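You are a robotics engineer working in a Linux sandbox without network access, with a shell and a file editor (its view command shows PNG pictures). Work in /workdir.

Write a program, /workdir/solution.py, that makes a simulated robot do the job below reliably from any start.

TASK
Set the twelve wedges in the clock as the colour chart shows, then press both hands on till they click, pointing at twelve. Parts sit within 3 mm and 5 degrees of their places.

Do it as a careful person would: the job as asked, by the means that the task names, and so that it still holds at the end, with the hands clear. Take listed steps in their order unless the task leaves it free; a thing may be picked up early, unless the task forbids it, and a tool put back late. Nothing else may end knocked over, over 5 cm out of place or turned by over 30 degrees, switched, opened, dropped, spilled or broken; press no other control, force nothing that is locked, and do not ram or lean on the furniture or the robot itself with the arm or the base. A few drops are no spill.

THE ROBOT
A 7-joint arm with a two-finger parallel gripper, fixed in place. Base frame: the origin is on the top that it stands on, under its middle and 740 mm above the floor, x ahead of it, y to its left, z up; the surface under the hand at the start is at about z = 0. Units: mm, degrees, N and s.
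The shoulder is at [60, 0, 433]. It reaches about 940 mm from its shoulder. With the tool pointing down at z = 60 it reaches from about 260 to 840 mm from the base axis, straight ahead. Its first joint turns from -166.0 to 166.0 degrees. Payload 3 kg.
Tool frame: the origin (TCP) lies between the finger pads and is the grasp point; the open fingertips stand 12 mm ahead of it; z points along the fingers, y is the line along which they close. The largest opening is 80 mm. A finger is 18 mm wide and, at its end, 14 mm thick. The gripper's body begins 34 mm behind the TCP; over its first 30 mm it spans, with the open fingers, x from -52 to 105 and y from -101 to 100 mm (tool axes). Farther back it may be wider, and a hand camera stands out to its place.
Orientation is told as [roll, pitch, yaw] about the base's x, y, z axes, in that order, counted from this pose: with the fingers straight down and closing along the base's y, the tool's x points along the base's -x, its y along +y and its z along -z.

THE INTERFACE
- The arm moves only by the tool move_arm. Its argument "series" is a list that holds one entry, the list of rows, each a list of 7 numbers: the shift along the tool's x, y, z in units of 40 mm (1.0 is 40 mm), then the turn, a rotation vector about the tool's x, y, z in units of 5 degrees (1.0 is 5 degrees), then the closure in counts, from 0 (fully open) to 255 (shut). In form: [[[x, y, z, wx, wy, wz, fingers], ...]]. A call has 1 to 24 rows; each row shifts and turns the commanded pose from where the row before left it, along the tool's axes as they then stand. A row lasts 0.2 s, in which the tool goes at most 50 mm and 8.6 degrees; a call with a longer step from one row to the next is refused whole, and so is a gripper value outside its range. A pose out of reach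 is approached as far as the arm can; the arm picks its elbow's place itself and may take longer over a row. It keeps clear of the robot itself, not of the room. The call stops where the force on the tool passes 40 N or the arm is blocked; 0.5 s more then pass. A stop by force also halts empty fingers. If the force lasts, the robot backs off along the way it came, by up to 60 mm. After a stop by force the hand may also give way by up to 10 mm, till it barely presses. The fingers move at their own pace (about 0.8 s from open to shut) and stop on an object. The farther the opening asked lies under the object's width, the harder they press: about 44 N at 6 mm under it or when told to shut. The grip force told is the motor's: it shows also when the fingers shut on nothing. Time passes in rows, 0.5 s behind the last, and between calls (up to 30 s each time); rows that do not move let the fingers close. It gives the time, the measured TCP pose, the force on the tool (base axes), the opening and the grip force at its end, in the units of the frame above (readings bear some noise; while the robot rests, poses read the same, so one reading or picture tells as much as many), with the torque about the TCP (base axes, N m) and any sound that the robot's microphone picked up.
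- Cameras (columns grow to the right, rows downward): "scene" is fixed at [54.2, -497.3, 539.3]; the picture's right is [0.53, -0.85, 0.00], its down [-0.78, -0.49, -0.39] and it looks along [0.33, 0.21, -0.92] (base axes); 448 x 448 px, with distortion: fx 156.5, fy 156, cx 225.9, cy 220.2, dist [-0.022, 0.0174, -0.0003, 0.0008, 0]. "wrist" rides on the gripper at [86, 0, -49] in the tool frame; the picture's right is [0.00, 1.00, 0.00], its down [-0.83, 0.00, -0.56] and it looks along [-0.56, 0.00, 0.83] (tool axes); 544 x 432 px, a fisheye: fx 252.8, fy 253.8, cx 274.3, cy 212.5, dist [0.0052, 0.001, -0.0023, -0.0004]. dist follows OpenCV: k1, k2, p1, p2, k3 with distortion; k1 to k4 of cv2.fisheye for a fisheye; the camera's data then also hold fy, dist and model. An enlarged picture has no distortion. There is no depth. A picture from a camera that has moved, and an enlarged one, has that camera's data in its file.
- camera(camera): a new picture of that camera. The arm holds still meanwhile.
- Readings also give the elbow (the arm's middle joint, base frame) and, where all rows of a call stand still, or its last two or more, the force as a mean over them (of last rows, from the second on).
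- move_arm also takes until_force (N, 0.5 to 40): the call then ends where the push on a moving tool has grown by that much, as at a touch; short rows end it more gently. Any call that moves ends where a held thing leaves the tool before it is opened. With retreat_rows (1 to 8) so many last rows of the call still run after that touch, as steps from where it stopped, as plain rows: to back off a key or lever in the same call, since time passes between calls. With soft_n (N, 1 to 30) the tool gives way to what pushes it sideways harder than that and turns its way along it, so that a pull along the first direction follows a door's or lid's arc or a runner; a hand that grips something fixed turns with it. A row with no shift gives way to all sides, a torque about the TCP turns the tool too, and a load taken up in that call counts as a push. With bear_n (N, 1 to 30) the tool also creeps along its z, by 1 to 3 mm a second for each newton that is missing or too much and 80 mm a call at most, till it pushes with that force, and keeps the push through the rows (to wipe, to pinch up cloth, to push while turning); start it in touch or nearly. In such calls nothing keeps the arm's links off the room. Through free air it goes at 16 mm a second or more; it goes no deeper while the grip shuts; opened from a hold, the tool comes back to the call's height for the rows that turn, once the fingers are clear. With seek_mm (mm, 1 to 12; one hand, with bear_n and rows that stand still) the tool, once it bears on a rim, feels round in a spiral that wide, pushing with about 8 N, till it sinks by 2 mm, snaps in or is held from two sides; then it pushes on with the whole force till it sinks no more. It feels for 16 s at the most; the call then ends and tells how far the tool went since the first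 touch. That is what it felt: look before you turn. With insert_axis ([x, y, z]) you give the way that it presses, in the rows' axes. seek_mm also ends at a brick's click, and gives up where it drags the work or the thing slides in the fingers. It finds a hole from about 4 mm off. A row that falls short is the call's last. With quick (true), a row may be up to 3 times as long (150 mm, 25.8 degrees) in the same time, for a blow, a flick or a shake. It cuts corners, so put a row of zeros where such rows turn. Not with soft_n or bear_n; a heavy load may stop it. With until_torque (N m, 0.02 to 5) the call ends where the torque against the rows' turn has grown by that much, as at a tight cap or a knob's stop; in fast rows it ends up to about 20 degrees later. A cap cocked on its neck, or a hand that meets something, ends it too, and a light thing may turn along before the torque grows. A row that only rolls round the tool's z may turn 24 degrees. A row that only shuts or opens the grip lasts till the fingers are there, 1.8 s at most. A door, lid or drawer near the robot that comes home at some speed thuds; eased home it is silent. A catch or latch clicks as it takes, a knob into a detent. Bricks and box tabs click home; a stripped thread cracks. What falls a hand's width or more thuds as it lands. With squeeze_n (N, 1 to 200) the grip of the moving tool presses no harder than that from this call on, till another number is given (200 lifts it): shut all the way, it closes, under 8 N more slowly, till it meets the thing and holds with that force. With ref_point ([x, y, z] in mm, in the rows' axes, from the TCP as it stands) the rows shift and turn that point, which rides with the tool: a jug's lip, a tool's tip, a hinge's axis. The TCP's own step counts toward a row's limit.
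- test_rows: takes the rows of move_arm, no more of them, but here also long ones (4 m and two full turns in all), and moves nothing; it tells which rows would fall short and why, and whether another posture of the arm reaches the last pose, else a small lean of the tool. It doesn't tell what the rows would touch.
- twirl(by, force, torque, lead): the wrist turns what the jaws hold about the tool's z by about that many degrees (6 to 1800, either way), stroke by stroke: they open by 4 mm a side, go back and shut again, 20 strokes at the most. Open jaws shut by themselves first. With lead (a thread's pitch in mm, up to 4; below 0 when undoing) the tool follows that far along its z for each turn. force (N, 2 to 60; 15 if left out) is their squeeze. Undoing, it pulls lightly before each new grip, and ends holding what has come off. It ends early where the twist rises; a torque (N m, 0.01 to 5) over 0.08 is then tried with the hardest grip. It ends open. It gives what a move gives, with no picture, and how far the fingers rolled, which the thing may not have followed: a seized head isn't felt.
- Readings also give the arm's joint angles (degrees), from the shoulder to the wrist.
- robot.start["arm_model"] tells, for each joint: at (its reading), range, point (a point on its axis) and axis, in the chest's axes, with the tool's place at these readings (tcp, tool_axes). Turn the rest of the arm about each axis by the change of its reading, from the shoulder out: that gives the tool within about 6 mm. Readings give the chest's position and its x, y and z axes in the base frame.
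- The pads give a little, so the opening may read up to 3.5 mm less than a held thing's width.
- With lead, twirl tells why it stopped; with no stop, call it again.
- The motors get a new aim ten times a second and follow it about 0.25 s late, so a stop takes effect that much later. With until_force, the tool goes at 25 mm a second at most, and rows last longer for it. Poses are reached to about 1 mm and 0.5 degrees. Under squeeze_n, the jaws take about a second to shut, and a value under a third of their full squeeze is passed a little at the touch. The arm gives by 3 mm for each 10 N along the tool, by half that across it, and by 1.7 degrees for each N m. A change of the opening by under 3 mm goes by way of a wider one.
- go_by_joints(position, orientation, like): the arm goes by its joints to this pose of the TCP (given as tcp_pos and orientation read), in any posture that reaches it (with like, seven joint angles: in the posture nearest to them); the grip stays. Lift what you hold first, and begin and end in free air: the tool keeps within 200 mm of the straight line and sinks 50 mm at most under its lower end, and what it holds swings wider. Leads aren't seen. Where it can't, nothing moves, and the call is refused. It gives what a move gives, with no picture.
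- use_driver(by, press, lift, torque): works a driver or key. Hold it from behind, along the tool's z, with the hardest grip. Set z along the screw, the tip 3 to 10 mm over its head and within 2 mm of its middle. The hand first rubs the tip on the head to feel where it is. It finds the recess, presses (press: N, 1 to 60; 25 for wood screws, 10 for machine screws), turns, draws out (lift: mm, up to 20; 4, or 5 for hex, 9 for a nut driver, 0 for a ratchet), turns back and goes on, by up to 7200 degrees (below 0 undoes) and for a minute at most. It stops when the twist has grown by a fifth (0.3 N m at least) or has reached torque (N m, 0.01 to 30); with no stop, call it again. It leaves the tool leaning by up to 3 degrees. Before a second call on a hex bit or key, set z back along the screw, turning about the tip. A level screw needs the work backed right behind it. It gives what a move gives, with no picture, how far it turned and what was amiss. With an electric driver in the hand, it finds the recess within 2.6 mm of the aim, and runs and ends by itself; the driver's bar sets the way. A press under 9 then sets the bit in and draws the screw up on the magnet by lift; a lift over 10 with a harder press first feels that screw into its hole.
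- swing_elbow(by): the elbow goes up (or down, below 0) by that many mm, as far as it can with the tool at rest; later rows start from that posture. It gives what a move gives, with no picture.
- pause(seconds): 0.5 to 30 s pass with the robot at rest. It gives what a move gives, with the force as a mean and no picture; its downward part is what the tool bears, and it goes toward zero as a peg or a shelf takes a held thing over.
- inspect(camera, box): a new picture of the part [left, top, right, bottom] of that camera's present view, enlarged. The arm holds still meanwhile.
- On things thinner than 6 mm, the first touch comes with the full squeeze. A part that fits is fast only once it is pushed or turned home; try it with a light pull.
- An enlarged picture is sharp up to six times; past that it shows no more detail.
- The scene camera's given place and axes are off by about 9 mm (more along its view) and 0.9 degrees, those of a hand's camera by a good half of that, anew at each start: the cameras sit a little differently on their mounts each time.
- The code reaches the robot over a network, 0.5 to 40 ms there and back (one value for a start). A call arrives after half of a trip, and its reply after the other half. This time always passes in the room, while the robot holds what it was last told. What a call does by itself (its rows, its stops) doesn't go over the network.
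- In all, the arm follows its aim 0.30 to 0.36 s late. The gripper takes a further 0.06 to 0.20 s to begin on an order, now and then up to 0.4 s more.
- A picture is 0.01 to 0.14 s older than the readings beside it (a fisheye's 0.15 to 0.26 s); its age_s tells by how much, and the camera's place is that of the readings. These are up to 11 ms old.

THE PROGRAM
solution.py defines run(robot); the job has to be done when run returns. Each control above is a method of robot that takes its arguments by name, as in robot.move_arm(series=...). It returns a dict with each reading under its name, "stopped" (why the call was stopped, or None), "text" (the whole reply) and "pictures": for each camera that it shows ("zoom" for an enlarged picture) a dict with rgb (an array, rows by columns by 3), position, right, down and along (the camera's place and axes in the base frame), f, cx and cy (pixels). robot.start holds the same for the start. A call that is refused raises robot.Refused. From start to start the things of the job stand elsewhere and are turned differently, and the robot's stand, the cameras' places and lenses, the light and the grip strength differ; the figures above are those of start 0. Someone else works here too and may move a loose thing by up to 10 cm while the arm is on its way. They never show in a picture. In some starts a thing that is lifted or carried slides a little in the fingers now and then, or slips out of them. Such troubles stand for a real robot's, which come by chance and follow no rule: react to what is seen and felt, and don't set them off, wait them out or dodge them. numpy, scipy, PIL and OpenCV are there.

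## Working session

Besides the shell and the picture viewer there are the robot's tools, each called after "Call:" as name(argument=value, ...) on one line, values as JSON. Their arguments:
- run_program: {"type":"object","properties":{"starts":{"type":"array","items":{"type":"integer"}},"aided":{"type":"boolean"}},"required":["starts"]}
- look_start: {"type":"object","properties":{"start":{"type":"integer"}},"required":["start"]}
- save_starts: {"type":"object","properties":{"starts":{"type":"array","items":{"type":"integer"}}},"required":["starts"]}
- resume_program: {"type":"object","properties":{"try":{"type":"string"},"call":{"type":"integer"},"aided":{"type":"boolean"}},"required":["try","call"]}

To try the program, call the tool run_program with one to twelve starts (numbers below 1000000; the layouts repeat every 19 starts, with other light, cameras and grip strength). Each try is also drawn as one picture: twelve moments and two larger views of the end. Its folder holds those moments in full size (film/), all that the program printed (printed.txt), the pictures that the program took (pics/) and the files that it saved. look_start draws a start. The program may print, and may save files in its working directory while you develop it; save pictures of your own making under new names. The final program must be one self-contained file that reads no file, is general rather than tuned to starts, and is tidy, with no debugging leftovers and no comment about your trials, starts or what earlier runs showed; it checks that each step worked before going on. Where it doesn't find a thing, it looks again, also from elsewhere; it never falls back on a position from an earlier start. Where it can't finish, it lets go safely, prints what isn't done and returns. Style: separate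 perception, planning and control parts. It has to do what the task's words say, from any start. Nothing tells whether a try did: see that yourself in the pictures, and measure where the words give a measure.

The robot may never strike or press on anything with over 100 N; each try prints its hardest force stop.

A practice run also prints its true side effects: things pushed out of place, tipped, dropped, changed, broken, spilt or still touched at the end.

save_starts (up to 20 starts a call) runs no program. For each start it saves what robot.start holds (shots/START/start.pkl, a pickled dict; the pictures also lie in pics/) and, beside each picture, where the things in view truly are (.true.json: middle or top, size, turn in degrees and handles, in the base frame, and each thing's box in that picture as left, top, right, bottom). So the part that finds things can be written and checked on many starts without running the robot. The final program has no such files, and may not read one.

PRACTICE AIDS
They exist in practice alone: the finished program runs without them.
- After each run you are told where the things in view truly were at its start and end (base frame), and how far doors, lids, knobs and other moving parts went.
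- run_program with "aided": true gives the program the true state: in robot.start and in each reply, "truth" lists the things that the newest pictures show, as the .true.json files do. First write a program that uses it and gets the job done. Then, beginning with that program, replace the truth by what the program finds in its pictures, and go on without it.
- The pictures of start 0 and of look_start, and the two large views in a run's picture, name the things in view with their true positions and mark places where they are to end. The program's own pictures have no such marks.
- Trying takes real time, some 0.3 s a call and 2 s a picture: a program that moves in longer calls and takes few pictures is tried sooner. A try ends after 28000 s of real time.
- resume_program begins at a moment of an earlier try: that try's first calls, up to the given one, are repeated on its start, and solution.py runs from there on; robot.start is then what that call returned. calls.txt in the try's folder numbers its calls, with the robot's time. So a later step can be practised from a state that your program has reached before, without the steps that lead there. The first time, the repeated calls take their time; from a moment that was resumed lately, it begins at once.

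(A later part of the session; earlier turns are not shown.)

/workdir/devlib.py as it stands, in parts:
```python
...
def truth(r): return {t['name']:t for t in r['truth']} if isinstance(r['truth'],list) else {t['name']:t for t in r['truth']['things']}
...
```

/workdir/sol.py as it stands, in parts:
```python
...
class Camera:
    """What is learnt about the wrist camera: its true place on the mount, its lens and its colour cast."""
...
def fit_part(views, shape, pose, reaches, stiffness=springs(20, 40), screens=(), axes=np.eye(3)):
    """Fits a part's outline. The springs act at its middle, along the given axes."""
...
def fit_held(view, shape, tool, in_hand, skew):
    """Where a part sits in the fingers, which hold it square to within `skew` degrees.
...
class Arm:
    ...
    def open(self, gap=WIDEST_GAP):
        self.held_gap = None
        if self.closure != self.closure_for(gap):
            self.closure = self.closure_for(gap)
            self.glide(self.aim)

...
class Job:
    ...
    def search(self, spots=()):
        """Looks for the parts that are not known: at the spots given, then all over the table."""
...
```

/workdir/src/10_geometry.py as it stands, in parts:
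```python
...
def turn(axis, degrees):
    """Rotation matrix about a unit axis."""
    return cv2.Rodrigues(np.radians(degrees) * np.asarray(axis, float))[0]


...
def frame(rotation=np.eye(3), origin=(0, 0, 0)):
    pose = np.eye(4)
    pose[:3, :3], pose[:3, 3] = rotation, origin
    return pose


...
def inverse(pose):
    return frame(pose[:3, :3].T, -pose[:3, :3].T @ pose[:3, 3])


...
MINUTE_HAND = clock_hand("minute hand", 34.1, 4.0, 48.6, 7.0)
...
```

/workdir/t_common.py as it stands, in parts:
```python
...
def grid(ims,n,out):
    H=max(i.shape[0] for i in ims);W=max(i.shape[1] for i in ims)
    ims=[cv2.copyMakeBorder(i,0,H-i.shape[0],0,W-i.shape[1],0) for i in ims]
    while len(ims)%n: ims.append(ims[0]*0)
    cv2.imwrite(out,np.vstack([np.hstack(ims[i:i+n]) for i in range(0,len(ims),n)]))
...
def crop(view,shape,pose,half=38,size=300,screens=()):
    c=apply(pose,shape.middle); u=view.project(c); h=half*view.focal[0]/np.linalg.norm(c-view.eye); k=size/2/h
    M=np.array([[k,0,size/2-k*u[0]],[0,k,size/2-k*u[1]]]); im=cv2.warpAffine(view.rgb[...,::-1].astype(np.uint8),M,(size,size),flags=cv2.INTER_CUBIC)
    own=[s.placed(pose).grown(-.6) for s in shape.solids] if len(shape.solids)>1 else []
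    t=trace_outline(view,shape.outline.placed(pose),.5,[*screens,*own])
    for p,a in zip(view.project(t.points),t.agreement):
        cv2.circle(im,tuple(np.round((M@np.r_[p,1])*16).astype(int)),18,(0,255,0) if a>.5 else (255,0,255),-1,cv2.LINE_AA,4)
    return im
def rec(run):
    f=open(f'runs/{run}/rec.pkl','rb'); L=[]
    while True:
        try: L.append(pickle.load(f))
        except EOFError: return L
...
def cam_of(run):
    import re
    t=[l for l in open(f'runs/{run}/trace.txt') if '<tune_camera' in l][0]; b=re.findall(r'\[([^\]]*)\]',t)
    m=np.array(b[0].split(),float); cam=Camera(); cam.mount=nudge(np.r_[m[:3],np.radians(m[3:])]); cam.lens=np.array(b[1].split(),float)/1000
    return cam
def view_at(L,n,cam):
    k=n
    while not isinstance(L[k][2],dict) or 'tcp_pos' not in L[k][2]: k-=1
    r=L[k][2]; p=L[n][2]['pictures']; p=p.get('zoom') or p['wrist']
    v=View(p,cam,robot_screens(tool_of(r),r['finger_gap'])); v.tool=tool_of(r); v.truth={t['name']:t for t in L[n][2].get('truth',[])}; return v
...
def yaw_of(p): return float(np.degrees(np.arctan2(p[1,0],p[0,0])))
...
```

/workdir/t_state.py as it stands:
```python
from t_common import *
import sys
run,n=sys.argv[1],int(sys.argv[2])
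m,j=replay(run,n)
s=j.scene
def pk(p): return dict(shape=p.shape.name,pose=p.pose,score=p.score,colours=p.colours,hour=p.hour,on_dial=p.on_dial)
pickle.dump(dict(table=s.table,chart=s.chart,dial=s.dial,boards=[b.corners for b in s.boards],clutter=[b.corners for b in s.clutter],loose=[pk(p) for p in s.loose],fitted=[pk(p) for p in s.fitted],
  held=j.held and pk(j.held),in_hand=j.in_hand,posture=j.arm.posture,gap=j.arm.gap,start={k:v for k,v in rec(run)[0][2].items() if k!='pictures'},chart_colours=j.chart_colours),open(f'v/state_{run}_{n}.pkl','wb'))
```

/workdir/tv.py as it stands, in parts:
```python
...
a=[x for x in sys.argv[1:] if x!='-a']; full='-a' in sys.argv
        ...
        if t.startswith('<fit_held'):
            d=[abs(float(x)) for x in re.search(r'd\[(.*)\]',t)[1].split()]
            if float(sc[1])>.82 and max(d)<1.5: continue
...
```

```bash
cd /workdir && cat > t_moves.py <<'E'
"""jumps in true places while not held"""
from t_common import *
import sys,glob,os
for run in sys.argv[1:]:
    L=rec(run); last={}; out=[]
    for n,(name,k,r) in enumerate(L):
        if not isinstance(r,dict): continue
        if 'tcp_pos' in r: tcp=np.array(r['tcp_pos']); gap=r['finger_gap']
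        for t in r.get('truth',[]):
            if 'centre' not in t: continue
            c=np.array(t['centre'],float); nm=t['name']
            touched=last.get(nm,(0,0,0,False))[3]
            if nm in last and np.linalg.norm(c-last[nm][0])>6 and not touched and np.linalg.norm(c-tcp)>30:
                out.append(f"{nm} {last[nm][1]}->{n} {last[nm][0].round()}y{last[nm][2]}->{c.round()}y{t.get('yaw')} d{np.linalg.norm(c-last[nm][0]):.0f}")
            last[nm]=(c,n,t.get('yaw'),np.linalg.norm(c-tcp)<30)
        for nm in last:
            if np.linalg.norm(last[nm][0]-tcp)<30: last[nm]=last[nm][:3]+(True,)
    print(run,*out,sep='\n   ')
E
python t_moves.py $(ls runs | grep -E '^(01[3-9]|023)_')
```

```text
013_start0
   wedge board 1->25 [ 315. -495.    4.]y-90.0->[322.  77.   4.]y-83.0 d572
   wedge board 27->28 [322.  77.   4.]y-83.0->[ 315. -495.    4.]y-90.0 d572
   wedge board 61->62 [ 315. -495.    4.]y-90.0->[322.  77.   4.]y-83.0 d572
   wedge board 80->82 [322.  77.   4.]y-83.0->[ 315. -495.    4.]y-90.0 d572
   wedge board 89->90 [ 315. -495.    4.]y-90.0->[322.  77.   4.]y-83.0 d572
   wedge board 94->95 [322.  77.   4.]y-83.0->[ 315. -495.    4.]y-90.0 d572
   wedge board 115->116 [ 315. -495.    4.]y-90.0->[322.  77.   4.]y-83.0 d572
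   wedge board 120->121 [322.  77.   4.]y-83.0->[ 315. -495.    4.]y-90.0 d572
   wedge board 135->136 [ 315. -495.    4.]y-90.0->[322.  77.   4.]y-83.0 d572
   wedge board 141->142 [322.  77.   4.]y-83.0->[ 315. -495.    4.]y-90.0 d572
013_start3
   wedge board 0->1 [692. 238.   4.]y-134.0->[ 297. -149.    4.]y-135.0 d553
   wedge board 1->21 [ 297. -149.    4.]y-135.0->[692. 238.   4.]y-134.0 d553
   wedge board 23->24 [692. 238.   4.]y-134.0->[ 297. -149.    4.]y-135.0 d553
   wedge board 29->30 [ 297. -149.    4.]y-135.0->[692. 238.   4.]y-134.0 d553
   wedge board 47->52 [692. 238.   4.]y-134.0->[ 297. -149.    4.]y-135.0 d553
   wedge board 67->74 [ 297. -149.    4.]y-135.0->[692. 238.   4.]y-134.0 d553
   wedge board 76->80 [692. 238.   4.]y-134.0->[ 297. -149.    4.]y-135.0 d553
   clock dial 85->86 [353. 193.  25.]y-141.0->[387. 154.  25.]y-141.0 d52
   wedge board 85->86 [ 297. -149.    4.]y-135.0->[692. 238.   4.]y-134.0 d553
   wedge board 92->93 [692. 238.   4.]y-134.0->[ 297. -149.    4.]y-135.0 d553
   wedge board 137->138 [ 297. -149.    4.]y-135.0->[692. 238.   4.]y-134.0 d553
   wedge board 145->146 [692. 238.   4.]y-134.0->[ 297. -149.    4.]y-135.0 d553
013_start7
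   wedge board 17->18 [ 226. -219.    4.]y-135.0->[622. 177.   4.]y-135.0 d560
   wedge board 23->24 [622. 177.   4.]y-135.0->[ 226. -219.    4.]y-135.0 d560
   wedge board 29->30 [ 226. -219.    4.]y-135.0->[622. 177.   4.]y-135.0 d560
   wedge board 44->49 [622. 177.   4.]y-135.0->[ 226. -219.    4.]y-135.0 d560
   wedge board 76->80 [ 226. -219.    4.]y-135.0->[622. 177.   4.]y-135.0 d560
   wedge board 82->99 [622. 177.   4.]y-135.0->[ 226. -219.    4.]y-135.0 d560
   wedge board 115->116 [ 226. -219.    4.]y-135.0->[622. 177.   4.]y-135.0 d560
   orange wedge 119->120 [514. 189.  19.]y-130.0->[538. 161.  19.]y-129.0 d37
   wedge board 139->140 [622. 177.   4.]y-135.0->[ 226. -219.    4.]y-135.0 d560
013_start9
   wedge board 1->17 [ 153. -292.    4.]y-136.0->[551. 112.   4.]y-143.0 d567
   wedge board 20->20 [551. 112.   4.]y-143.0->[ 153. -292.    4.]y-136.0 d567
   wedge board 20->21 [ 153. -292.    4.]y-136.0->[551. 112.   4.]y-143.0 d567
   wedge board 21->21 [551. 112.   4.]y-143.0->[ 153. -292.    4.]y-136.0 d567
   wedge board 21->22 [ 153. -292.    4.]y-136.0->[551. 112.   4.]y-143.0 d567
   wedge board 22->22 [551. 112.   4.]y-143.0->[ 153. -292.    4.]y-136.0 d567
   wedge board 26->26 [ 153. -292.    4.]y-136.0->[551. 112.   4.]y-143.0 d567
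   wedge board 26->27 [551. 112.   4.]y-143.0->[ 153. -292.    4.]y-136.0 d567
   wedge board 27->27 [ 153. -292.    4.]y-136.0->[551. 112.   4.]y-143.0 d567
   wedge board 27->28 [551. 112.   4.]y-143.0->[ 153. -292.    4.]y-136.0 d567
   wedge board 28->28 [ 153. -292.    4.]y-136.0->[551. 112.   4.]y-143.0 d567
   wedge board 37->38 [551. 112.   4.]y-143.0->[ 153. -292.    4.]y-136.0 d567
   wedge board 56->57 [ 153. -292.    4.]y-136.0->[551. 112.   4.]y-143.0 d567
   wedge board 66->67 [551. 112.   4.]y-143.0->[ 153. -292.    4.]y-136.0 d567
   wedge board 76->77 [ 153. -292.    4.]y-136.0->[551. 112.   4.]y-143.0 d567
   wedge board 83->84 [551. 112.   4.]y-143.0->[ 153. -292.    4.]y-136.0 d567Traceback (most recent call last):
  File "/workdir/t_moves.py", line 5, in <module>
    L=rec(run); last={}; out=[]
  File "/workdir/t_common.py", line 43, in rec
    f=open(f'runs/{run}/rec.pkl','rb'); L=[]
FileNotFoundError: [Errno 2] No such file or directory: 'runs/014_start9/rec.pkl'
```

```bash
cd /workdir && sed -i "s/if 'centre' not in t: continue/if 'centre' not in t or 'board' in t['name']: continue/" t_moves.py && python t_moves.py $(ls -d runs/*/rec.pkl | cut -d/ -f2 | grep -E '^(01[3-9]|023)_')
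```

```text
013_start0
013_start3
   clock dial 85->86 [353. 193.  25.]y-141.0->[387. 154.  25.]y-141.0 d52
013_start7
   orange wedge 119->120 [514. 189.  19.]y-130.0->[538. 161.  19.]y-129.0 d37
013_start9
018_start0
018_start14
   blue wedge 148->149 [399. -41.  19.]y84.0->[339. -50.  19.]y84.0 d61
018_start17
   orange wedge 239->240 [ 254. -201.   19.]y-117.0->[ 325. -175.   19.]y-115.0 d76
018_start2
   green wedge 145->146 [ 130. -213.   11.]y38.0->[  88. -183.   11.]y38.0 d52
   green wedge 146->147 [  88. -183.   11.]y38.0->[  60. -163.   11.]y37.0 d34
018_start4
018_start9
023_start39
   black wedge 325->326 [310.   5.  32.]y-82.0->[278.  -1.  19.]y-82.0 d35
023_start40
   white wedge 311->312 [ 108. -448.   11.]y-134.0->[  57. -407.   11.]y-135.0 d65
023_start42
023_start43
023_start45
   teal wedge 278->279 [576. 110.  19.]y-21.0->[620.  82.  19.]y-35.0 d52
023_start46
023_start47
   yellow wedge 435->436 [ 132. -213.   19.]y72.0->[ 108. -259.   19.]y93.0 d52
023_start48
023_start49
023_start50
   green wedge 176->177 [178. -36.  16.]y-83.0->[159.  27.  11.]y-110.0 d66
   green wedge 177->178 [159.  27.  11.]y-110.0->[153.  49.  11.]y-110.0 d23
023_start52
023_start55
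   blue wedge 129->130 [ 328. -643.   19.]y-98.0->[ 256. -643.   19.]y-104.0 d72
```

```bash
cd /workdir && python tv.py 023_start55 445 520 -a | cut -c1-200; cat > t_x.py <<'E'
from t_common import *
run='023_start55'; L=rec(run); cam=cam_of(run); ims=[]
for n in range(450,480):
    r=L[n][2]
    if isinstance(r,dict) and r.get('pictures') and L[n][0]=='inspect':
        v=view_at(L,n,cam); t=v.truth.get('hour hand'); print(n,v.tool[:3,3].round(1),round(yaw_of(v.tool),1),t and (t['centre'],t['yaw']))
        ims.append(v.rgb[...,::-1].astype(np.uint8))
grid(ims[:4],2,'v/a.png')
E
python t_x.py
```

```text
445 <fit_dial Fit(0.85,30) d[0.09 0.12 0. 0.]
445 <check_seated wedge 2 fitted=True [-0.22 -0.17 0.01 0. -0.02 -0.32]
446 >examine [286.1 -420.6 -0.] 150
455 <fit_dial Fit(0.87,396) d[-0.13 0.34 0. -0.09]
455 <find_parts
455 <sort_out loose 2 fitted 12
455 <next_step hour hand seat=True cost 17
455 >pick_up hour hand Pick(w18 open38 lean8 at[409. -118. 25.])
458 <fit_resting Fit(0.88,61) d[-0.06 -0.05 0. 0. -0. 0.08] z8.0
461 <shut True gap 16.3 for 18.0
462 <pick_up True
465 <fit_held Fit(0.72,22) d[-0. -0.02 0.03 -2.74 0.01 20.89]
465 <fit_dial Fit(0.79,77) d[0.69 -0.02 0. -0.05]
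468 <fit_held Fit(0.82,22) d[-0.01 -0.02 0.05 0.01 0.01 0.]
468 <fit_dial Fit(0.79,75) d[-0.26 0.21 0. -0.01]
471 ~move_arm stopped in row 13: touch ['heard: snap'] [287.9, -418.4, 47.1] F[0.8, -3.3, -1.5]
471 <lower_into err[-0.23 0.74 0.03] rot[-0.05 0.32 -0.52] lean7
471 <settle True h0.0
475 <fit_dial Fit(0.75,43) d[-1. 0.46 0. -0.]
475 >look_for_lost [285.3 -419.7 35.]
475 >examine [285.3 -419.7 35.] 190
484 <fit_dial Fit(0.88,293) d[0.13 0.06 -0. 0.05]
484 <find_parts hou[286. -419. 35.]t0s0.88
484 <sort_out loose 2 fitted 12
484 >search
484 <check_seated hour hand fitted=False [-0.15 -0.21 -0.01 0.01 -0.01 0.57]
485 >examine [285.6 -419.4 -0.] 150
494 <fit_dial Fit(0.88,330) d[0.24 -0.06 -0. -0.02]
494 <find_parts
494 <sort_out loose 2 fitted 12
494 >search
494 >examine [285.9 -419.5 -0.] 150
503 <fit_dial Fit(0.88,336) d[0.04 -0.07 0. -0.]
503 <find_parts
503 <sort_out loose 2 fitted 12
503 >search
503 >examine [285.9 -419.6 -0.] 150
512 <fit_dial Fit(0.87,321) d[-0.29 0.01 -0. -0.01]
512 <find_parts
512 <sort_out loose 2 fitted 12
512 >search
512 end
452 [ 306.8 -459.5  231.4] 118.0 ([411.0, -106.0, 14.0], -7.0)
455 [ 206.7 -439.5  219.7] -167.0 ([411.0, -106.0, 14.0], -7.0)
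458 [ 407.8 -110.4   79.9] -81.9 ([411.0, -106.0, 14.0], -7.0)
465 [ 287.7 -419.9   86.6] -172.9 ([299.0, -422.0, 75.0], -99.0)
468 [ 288.3 -418.7   86.5] -152.2 ([300.0, -417.0, 75.0], -78.0)
475 [ 287.4 -417.9   87.6] -151.6 ([299.0, -417.0, 35.0], -77.0)
478 [ 205.7 -438.1  219.4] -166.6 ([299.0, -417.0, 35.0], -77.0)
```

View /workdir/v/a.png

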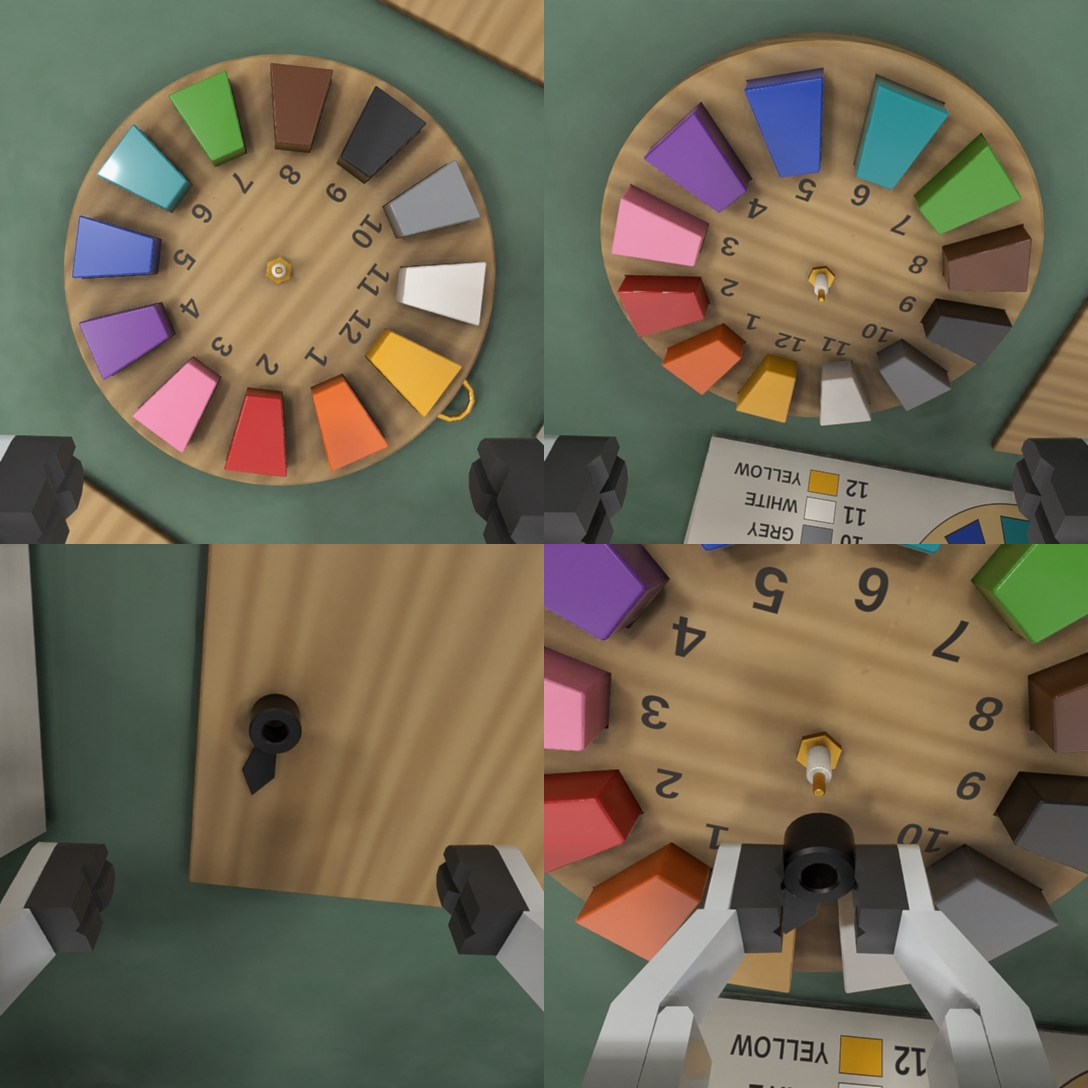

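```bash
cd /workdir && cat t_state.py src/dev_tail.py build.sh; cat > t_hands.py <<'E'
from t_common import *
import sys,re
for run in sys.argv[1:]:
    L=rec(run); T=open(f'runs/{run}/trace.txt').read().split('\n'); on=False; s=''
    for l in T:
        if '>pick_up' in l:
            on='hand' in l
            if on: n=int(l.split()[0]); nm=' '.join(l.split()[4:6]); s+='\n  '+nm[:4]+' '+re.search(r'lean\d+',l)[0]
        if not on: continue
        n=int(l.split()[0]) if l.strip() and l.split()[0].isdigit() else n
        if '<fit_held' in l:
            v=view_at(L,n,Camera()); t=v.truth.get(nm)
            rel=(t['yaw']+90-yaw_of(v.tool)+180)%360-180 if t else None
            s+=f" H{re.search(r'Fit.([0-9.]+)',l)[1]} blade{rel:.0f} roll{l.split()[-1].strip(']') or l.split()[-2]}"
        if '<fit_dial' in l and 'check' not in s[-20:]: s+=' D'+str(np.array(re.search(r'd\[(.*)\]',l)[1].split(),float)[:2].round(1))
        if '<lower_into' in l: s+=' low'+re.search(r'err(\[.*?\])',l)[1]
        if '<feel' in l or '<press' in l: s+=' '+' '.join(l.split()[3:])
        if '<check_seated' in l: s+=' '+l.split()[6]+' '+l.split()[-1]; on=False
    print(run,re.sub(r' +',' ',s))
E
python t_hands.py $(ls -d runs/023*/rec.pkl | cut -d/ -f2)
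```

```text
from t_common import *
import sys
run,n=sys.argv[1],int(sys.argv[2])
m,j=replay(run,n)
s=j.scene
def pk(p): return dict(shape=p.shape.name,pose=p.pose,score=p.score,colours=p.colours,hour=p.hour,on_dial=p.on_dial)
pickle.dump(dict(table=s.table,chart=s.chart,dial=s.dial,boards=[b.corners for b in s.boards],clutter=[b.corners for b in s.clutter],loose=[pk(p) for p in s.loose],fitted=[pk(p) for p in s.fitted],
  held=j.held and pk(j.held),in_hand=j.in_hand,posture=j.arm.posture,gap=j.arm.gap,start={k:v for k,v in rec(run)[0][2].items() if k!='pictures'},chart_colours=j.chart_colours),open(f'v/state_{run}_{n}.pkl','wb'))


# ---------------- development harness ----------------
import sys; sys.path.insert(0, '/workdir')
import devtools
run = devtools.wrap(globals())
#!/bin/bash
cd /workdir; cat src/[1-8]*.py > sol.py
if [ "$1" = dev ]; then cat sol.py src/dev_tail.py > solution.py; elif [ "$1" = final ]; then cp sol.py solution.py; fi
023_start39 
 hour lean0 D[0.6 0.4]
 hour lean0 H0.90 blade15 roll0.13 D[-0.5 -0.2] low[-0.76 0.21 0.38] D[-0.4 0.5] fitted=True 0.65]
 minu lean7 H0.84 blade-180 roll0.12 D[0.1 0.4] low[-0.19 -0.18 0.75] D[-0.7 0.4] fitted=True 0.35]
023_start40 
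 hour lean7 H0.73 blade-164 roll0.2 D[ 0.6 -0. ] low[ 0.29 -0.06 9.58] <feel_for_opening True <press_home False 6N h-2.7 <press_home True 10N h-2.9 D[-1.5 -0.1] fitted=True ]
 minu lean7 H0.85 blade14 roll-0.32 D[-0.5 0.8] low[-0.03 0.11 7.23] <feel_for_opening True <press_home True 6N h-0.9 D[ 0.1 -0.8] fitted=True -0.52]
023_start42 
 hour lean2 D[-0.7 1. ] D[0. 0.]
 hour lean5 H0.92 blade20 roll-2.44 D[-0.5 -0.5] low[-0.23 0.06 0.85] D[-0.3 -0.9] D[-0.3 -0.9] fitted=True 2.67]
 minu lean0 H0.89 blade30 roll0.05 D[-0.2 0.5] low[-1.23 1.04 5.15] <press_home True 6N h-1.0 D[ 0.2 -0.5] fitted=True -0.41]
023_start43 
023_start45 
 hour lean0 H0.87 blade-29 roll0.27 D[-0.2 0.1] low[-0.01 -0.68 0.95] <press_home False 6N h1.1 <press_home True 10N h-0.0 D[ 0.3 -0.6] fitted=True 0.27]
 minu lean7 H0.86 blade-74 roll-0.09 D[0.3 0. ] low[ 0.02 -0.42 1.44] D[ 0.4 -0.9] fitted=True -0.17]
023_start46 
 hour lean8 H0.83 blade27 roll-3.58 D[-0.9 0.3]
 hour lean0 H0.80 blade-179 roll-0.2 D[ 1.3 -0.7] low[ 0.36 -0.18 1.19] <press_home True 6N h0.2 D[-0.4 -0.7] fitted=True 0.79]
 minu lean0 H0.87 blade0 roll0.03 D[-0.3 -0.3] low[-1.23 0.47 6.53] <feel_for_opening True <press_home True 6N h-1.2 D[-0.1 -0. ] fitted=True 0.58]
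023_start47 
 hour lean0 H0.76 blade-180 roll-0.27 D[-0. 0.3] low[-0.32 -0.04 -0.1 ] D[-0.1 0.1] fitted=True -1.07]
 minu lean37 H0.88 blade-14 roll0.59 D[-0.2 -0.5] low[ 0.4 -0.22 5.73] <press_home False 6N h5.7 <press_home False 10N h5.6 H0.88 blade-14 roll0.47 D[0. 0.1] low[-0.14 -0.46 5.62] <press_home False 6N h5.6 <press_home False 10N h5.5 H0.88 blade-14 roll0.94 D[-0.4 0.5]
 minu lean0 H0.87 blade-0 roll0. D[ 0.2 -0.4] low[-0.63 -0.67 5.57] <press_home False 6N h5.6 <press_home False 10N h5.6 H0.83 blade-0 roll0.53 D[0.2 0. ] low[ 0.43 -0.42 6.21] <press_home False 6N h6.1 <press_home False 10N h6.1 H0.80 blade0 roll0.02 D[-0.3 0.3]
 minu lean0 H0.87 blade1 roll-0.21 D[ 0.4 -0.4] low[-0. 0.29 5.96] <press_home False 6N h5.9 <press_home False 10N h5.9 H0.83 blade1 roll0.3 D[ 0.1 -0.2] low[-0.3 -0.29 5.77] <press_home False 6N h5.6 <press_home False 10N h5.6 H0.85 blade0 roll-0.95 D[-0.6 0.6]
 minu lean0 H0.87 blade1 roll-0.41 D[ 0.5 -0.3] low[-0.23 0.1 6.3 ] <press_home False 6N h6.3 <press_home False 10N h6.2 H0.86 blade1 roll-0.37 D[-0.3 -0. ] low[0.97 0.37 5.68] <press_home False 6N h5.7 <press_home False 10N h5.4 H0.84 blade0 roll0.1 D[-0.3 0.5]
 minu lean0 H0.87 blade1 roll-0.73 D[ 0.6 -0.4] low[0.64 0.28 6.52] <feel_for_opening True <press_home True 6N h-1.4 D[-0. -0.3] fitted=True -0.07]
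023_start48 
 hour lean0 H0.84 blade-29 roll-0.22 D[-0.3 -0.4] low[-0.87 0.28 -0.19] D[ 0.8 -0.5] fitted=True 0.18]
 minu lean0 H0.87 blade1 roll0.19 D[-0.1 0.2] low[0.01 0.2 5.88] <press_home False 6N h5.9 <press_home False 10N h5.8 H0.86 blade1 roll-0.29 D[0.1 0.1] low[-0.89 0.18 5.86] <press_home False 6N h5.9 <press_home False 10N h5.9 H0.86 blade0 roll0.11 D[-0. 0.8]
 minu lean0 H0.87 blade-0 roll0.43 D[ 0.1 -0.7] low[0.26 0.78 6.9 ] <feel_for_opening True <press_home False 6N h0.2 <press_home True 10N h-1.1 D[ 0. -0.3] fitted=True 0.28]
023_start49 
 hour lean12 H0.75 blade164 roll3.78 D[0.9 0.6] low[-0.64 -0.11 0.63] D[-0.5 0.1] fitted=True 2.04]
 minu lean15 H0.85 blade-105 roll-0.03 D[-0.1 -0.2] low[-0.69 0.7 1.2 ] D[-0.7 0.7] fitted=True -0.44]
023_start50 
023_start52 
 hour lean0 H0.85 blade59 roll0.05 D[-0.5 0.4] low[-0.4 -1.06 0.72] D[-0.4 -0.4] fitted=True -0.51]
 minu lean0 H0.87 blade0 roll-0.69 D[-0.2 -0.6] low[-0.32 -0.56 0.39] D[ 0.1 -0.3] fitted=True 0.42]
023_start55 
 hour lean8 H0.72 blade164 roll20.89 D[ 0.7 -0. ] H0.82 blade164 roll0. D[-0.3 0.2] low[-0.23 0.74 0.03] D[-1. 0.5] D[0.1 0.1] fitted=False 0.57]
```

```bash
cd /workdir && grep -n "minute" runs/023_start47/trace.txt | head; python - <<'E'
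from t_common import *
L=rec('023_start47')
import re
T=[l for l in open('runs/023_start47/trace.txt')]
i=[k for k,l in enumerate(T) if '>pick_up minute' in l]
n0=int(T[i[1]].split()[0]); 
for n in range(n0+8,n0+28):
    name,k,r=L[n]
    if 'tcp_pos' in r: print(n,name,{a:b for a,b in k.items() if a!='series'} if name=='move_arm' else '',r['tcp_pos'],r['orientation'],r['contact_force'],r['wrist_torque'],r['finger_gap'])
n0=int(T[i[-1]].split()[0]); 
print()
for n in range(n0+8,n0+28):
    name,k,r=L[n]
    if 'tcp_pos' in r: print(n,name,{a:b for a,b in k.items() if a not in('series','insert_axis')} if name=='move_arm' else '',r['tcp_pos'],r['orientation'],r['contact_force'],r['wrist_torque'],r['finger_gap'])
E
```

```text
269: 506   893  1087   <next_step minute hand seat=True cost 19
270: 506   893  1087 >pick_up minute hand Pick(w18 open38 lean37 at[ 274. -368.   18.])
303: 548   967  1182   <next_step minute hand seat=True cost 18
304: 548   967  1182 >pick_up minute hand Pick(w18 open38 lean0 at[517.  60.  23.])
337: 588  1041  1260   <next_step minute hand seat=True cost 17
338: 588  1041  1260 >pick_up minute hand Pick(w18 open38 lean0 at[519.  61.  23.])
371: 628  1113  1338   <next_step minute hand seat=True cost 17
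372: 628  1113  1338 >pick_up minute hand Pick(w18 open38 lean0 at[518.  61.  23.])
405: 668  1186  1415   <next_step minute hand seat=True cost 17
406: 668  1186  1415 >pick_up minute hand Pick(w18 open38 lean0 at[519.  60.  23.])
556 go_by_joints  [347.8, -76.8, 96.3] [-0.1, 0.1, 139.2] [-0.5, 0.1, 0.3] [0.04, -0.01, 0.0] 16.6
557 pause  [347.8, -76.8, 96.3] [-0.1, 0.1, 139.1] [0.6, -0.4, -0.7] [-0.01, 0.01, 0.0] 16.6
559 move_arm {'until_force': 4} [351.9, -78.7, 76.1] [0.1, 4.3, 139.5] [-0.7, 0.2, 0.7] [-0.01, 0.01, 0.02] 16.6
560 move_arm {'until_force': 4} [349.3, -79.0, 69.6] [0.1, 4.3, 139.5] [0.1, 0.0, -0.5] [-0.01, -0.02, 0.01] 16.6
561 move_arm {'until_force': 4} [349.7, -79.9, 65.0] [-0.4, 4.4, 139.5] [-0.1, 1.0, 1.3] [0.03, -0.01, 0.01] 16.6
562 move_arm {'until_force': 6} [349.9, -79.6, 65.0] [-0.4, 4.4, 139.5] [-0.1, -0.1, 0.7] [-0.04, -0.02, 0.02] 16.6
563 move_arm {'until_force': 10} [350.0, -79.6, 65.0] [-0.4, 4.4, 139.5] [0.3, -1.5, 1.2] [0.01, 0.04, -0.02] 16.6
564 move_arm {} [350.8, -78.4, 99.2] [-0.4, 4.4, 139.5] [-0.3, -0.7, 0.2] [0.03, -0.01, -0.02] 16.6
565 pause  [350.9, -78.5, 99.1] [-0.4, 4.4, 139.5] [0.4, -0.9, 0.6] [0.02, -0.01, 0.01] 16.6
567 move_arm {'until_force': 4} [350.4, -79.3, 74.8] [-0.2, 2.6, 139.9] [0.1, -0.4, 0.8] [-0.01, -0.02, -0.03] 16.6
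568 move_arm {'until_force': 4} [350.4, -79.9, 70.0] [0.2, 2.0, 140.0] [-0.6, 0.2, 1.3] [0.01, 0.0, 0.0] 16.6
569 move_arm {'until_force': 4} [351.0, -79.7, 65.1] [-0.2, 2.6, 139.9] [-0.6, -0.4, 0.3] [-0.01, -0.01, 0.03] 16.6
570 move_arm {'until_force': 6} [351.0, -79.6, 65.0] [-0.2, 2.6, 139.9] [0.1, -0.3, 1.4] [0.04, -0.01, -0.01] 16.6
571 move_arm {'until_force': 10} [351.2, -79.6, 65.0] [-0.2, 2.6, 140.0] [0.6, 0.8, 1.9] [-0.01, -0.01, 0.0] 16.6
572 move_arm {} [350.1, -80.1, 98.5] [-0.1, 2.6, 139.9] [-0.4, 0.3, -0.1] [-0.02, -0.02, -0.01] 16.6
573 pause  [350.3, -80.1, 98.5] [-0.2, 2.6, 139.9] [-0.1, -0.2, -0.4] [-0.01, -0.02, 0.01] 16.6
575 go_by_joints  [434.5, -10.0, 123.2] [1.5, 5.0, 73.4] [-0.8, -0.2, 0.7] [-0.01, 0.0, 0.01] 16.6

676 go_by_joints  [346.9, -76.1, 95.1] [-0.1, 0.2, 139.2] [-0.4, 0.2, -0.3] [-0.02, 0.03, 0.01] 17.0
677 pause  [346.9, -76.0, 95.1] [-0.1, 0.1, 139.2] [0.1, 0.2, -0.2] [0.02, -0.03, 0.01] 17.0
679 move_arm {'until_force': 4} [348.7, -77.6, 73.9] [0.5, 4.2, 138.7] [-0.2, -0.6, -0.4] [0.03, 0.03, 0.0] 17.0
680 move_arm {'until_force': 4} [349.2, -77.6, 68.6] [0.1, 4.8, 138.7] [0.9, 0.1, 0.0] [-0.04, -0.02, 0.02] 17.0
681 move_arm {'until_force': 4} [349.4, -77.5, 64.0] [0.0, 4.3, 138.6] [0.5, -0.6, 1.8] [0.0, 0.01, -0.02] 17.0
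682 move_arm {'bear_n': 2} [349.2, -77.4, 63.9] [0.0, 4.3, 138.7] [-0.3, 0.2, 2.4] [-0.02, 0.02, 0.02] 17.0
683 move_arm {'bear_n': 2} [349.0, -78.7, 64.3] [0.0, 4.3, 138.7] [0.2, 1.1, 0.4] [0.02, -0.01, 0.04] 17.0
684 move_arm {'bear_n': 2} [348.7, -78.3, 64.2] [0.0, 4.4, 138.6] [0.0, -0.7, 3.0] [-0.03, -0.01, 0.01] 17.0
685 move_arm {'bear_n': 2} [347.6, -77.1, 63.7] [0.0, 4.3, 138.7] [0.6, -0.3, -0.6] [-0.04, 0.0, 0.01] 17.0
686 move_arm {'bear_n': 2} [347.5, -76.9, 61.6] [0.0, 4.3, 138.7] [-1.4, 0.2, -0.5] [-0.03, 0.01, 0.01] 17.0
687 move_arm {'bear_n': 3.5, 'soft_n': 1} [347.5, -76.6, 57.0] [0.0, 4.3, 138.6] [0.2, 0.4, 1.6] [0.03, 0.03, 0.0] 17.0
688 move_arm {'until_force': 6} [347.1, -76.9, 56.1] [-0.2, 4.1, 138.7] [-2.0, 2.9, -2.5] [0.11, -0.02, 0.02] 17.0
689 move_arm {} [347.9, -77.9, 57.0] [-0.1, 4.1, 138.7] [1.3, 0.1, 0.1] [-0.01, 0.02, 0.02] 27.0
690 move_arm {} [346.9, -77.2, 96.8] [-0.2, 4.1, 138.7] [0.0, -0.1, -0.5] [-0.02, -0.02, -0.01] 27.0
691 pause  [346.9, -77.2, 96.7] [-0.1, 4.1, 138.7] [-0.1, -0.1, -0.8] [0.03, 0.0, 0.03] 27.0
693 move_arm {} [346.9, -77.2, 96.7] [-0.1, 4.1, 138.7] [-0.4, 0.5, 0.2] [0.01, 0.0, -0.02] 80.1
694 go_by_joints  [316.5, -194.8, 198.6] [-0.3, -12.1, 75.0] [-0.3, 0.6, 0.1] [0.01, -0.01, 0.02] 80.1
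695 pause  [316.5, -194.6, 198.5] [-0.2, -12.0, 75.1] [-0.9, 0.0, 0.2] [0.03, 0.0, 0.02] 80.1
```

```bash
cd /workdir && python tv.py 023_start47 548 570 -a | cut -c1-150; cat > t_x.py <<'E'
from t_common import *
ims=[]
for run,n in (('023_start47',558),('023_start47',678)):
    L=rec(run); cam=cam_of(run); v=view_at(L,n,cam); t=v.truth['minute hand']; print(t, v.tool[:3,3])
    ih=frame(inverse(v.tool)[:3,:3]@turn(Z,yaw_of(v.tool)),(0,0,15))
    for pose in (v.tool@ih, v.tool@fit_held(v,MINUTE_HAND,v.tool,ih,1.0).pose):
        print(fit_part([v],MINUTE_HAND,pose,()), (inverse(v.tool)@pose)[:3,3]); ims.append(crop(v,MINUTE_HAND,pose@frame(),half=42,size=520))
grid(ims,2,'v/a.png')
E
python t_x.py | grep -v '^ *\['
```

```text
548 <fit_dial Fit(0.87,143) d[-0.43 0.54 -0. -0.12]
548 <find_parts min[517. 60. 14.]t0s0.89
548 <sort_out loose 1 fitted 13
548 >search
548 <next_step minute hand seat=True cost 18
548 >pick_up minute hand Pick(w18 open38 lean0 at[517. 60. 23.])
552 <fit_resting Fit(0.93,78) d[0.13 0.07 0. -0. -0. -0.23] z8.0
554 <shut True gap 16.6 for 18.0
555 <pick_up True
558 <fit_held Fit(0.87,60) d[-4.69 0.03 2.71 -0.09 -4.28 0.]
558 <fit_dial Fit(0.88,40) d[0.15 -0.4 0. 0.1]
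561 ~move_arm stopped in row 7: touch [349.7, -79.9, 65.0] F[-0.1, 1.0, 1.3]
561 <lower_into err[-0.63 -0.67 5.57] rot[0.32 0.02 -0.06] lean4
562 ~move_arm stopped in row 3: touch [349.9, -79.6, 65.0] F[-0.1, -0.1, 0.7]
562 <press_home False 6N h5.6
563 ~move_arm stopped in row 6: touch [350.0, -79.6, 65.0] F[0.3, -1.5, 1.2]
563 <press_home False 10N h5.6
563 <settle False h5.6
564 >correct_depth -3.43
566 <fit_held Fit(0.83,60) d[-3.98 0.01 2.69 0.01 2.07 0.53]
566 <fit_dial Fit(0.90,41) d[0.2 0.02 0. 0.]
569 ~move_arm stopped in row 7: touch [351.0, -79.7, 65.1] F[-0.6, -0.4, 0.3]
569 <lower_into err[0.43 -0.42 6.21] rot[0.15 0.3 0.08] lean2
570 ~move_arm stopped in row 3: touch [351.0, -79.6, 65.0] F[0.1, -0.3, 1.4]
570 <press_home False 6N h6.1
{'name': 'minute hand', 'centre': [363.0, -90.0, 88.0], 'size': [18.0, 58.0, 14.0], 'yaw': -131.0, 'tilt': 0, 'foot_top_z': [81.0, 96.0]} [347.8 -76.8  96.3]
Fit(pose=array([[  0.76,   0.65,   0.  , 347.84],
Fit(pose=array([[  0.75,   0.65,   0.06, 344.27],
{'name': 'minute hand', 'centre': [363.0, -89.0, 88.0], 'size': [18.0, 58.0, 14.0], 'yaw': -130.0, 'tilt': 0, 'foot_top_z': [81.0, 95.0]} [346.9 -76.   95.1]
Fit(pose=array([[  0.76,   0.65,   0.  , 346.94],
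Fit(pose=array([[  0.76,   0.64,   0.06, 345.1 ],
```

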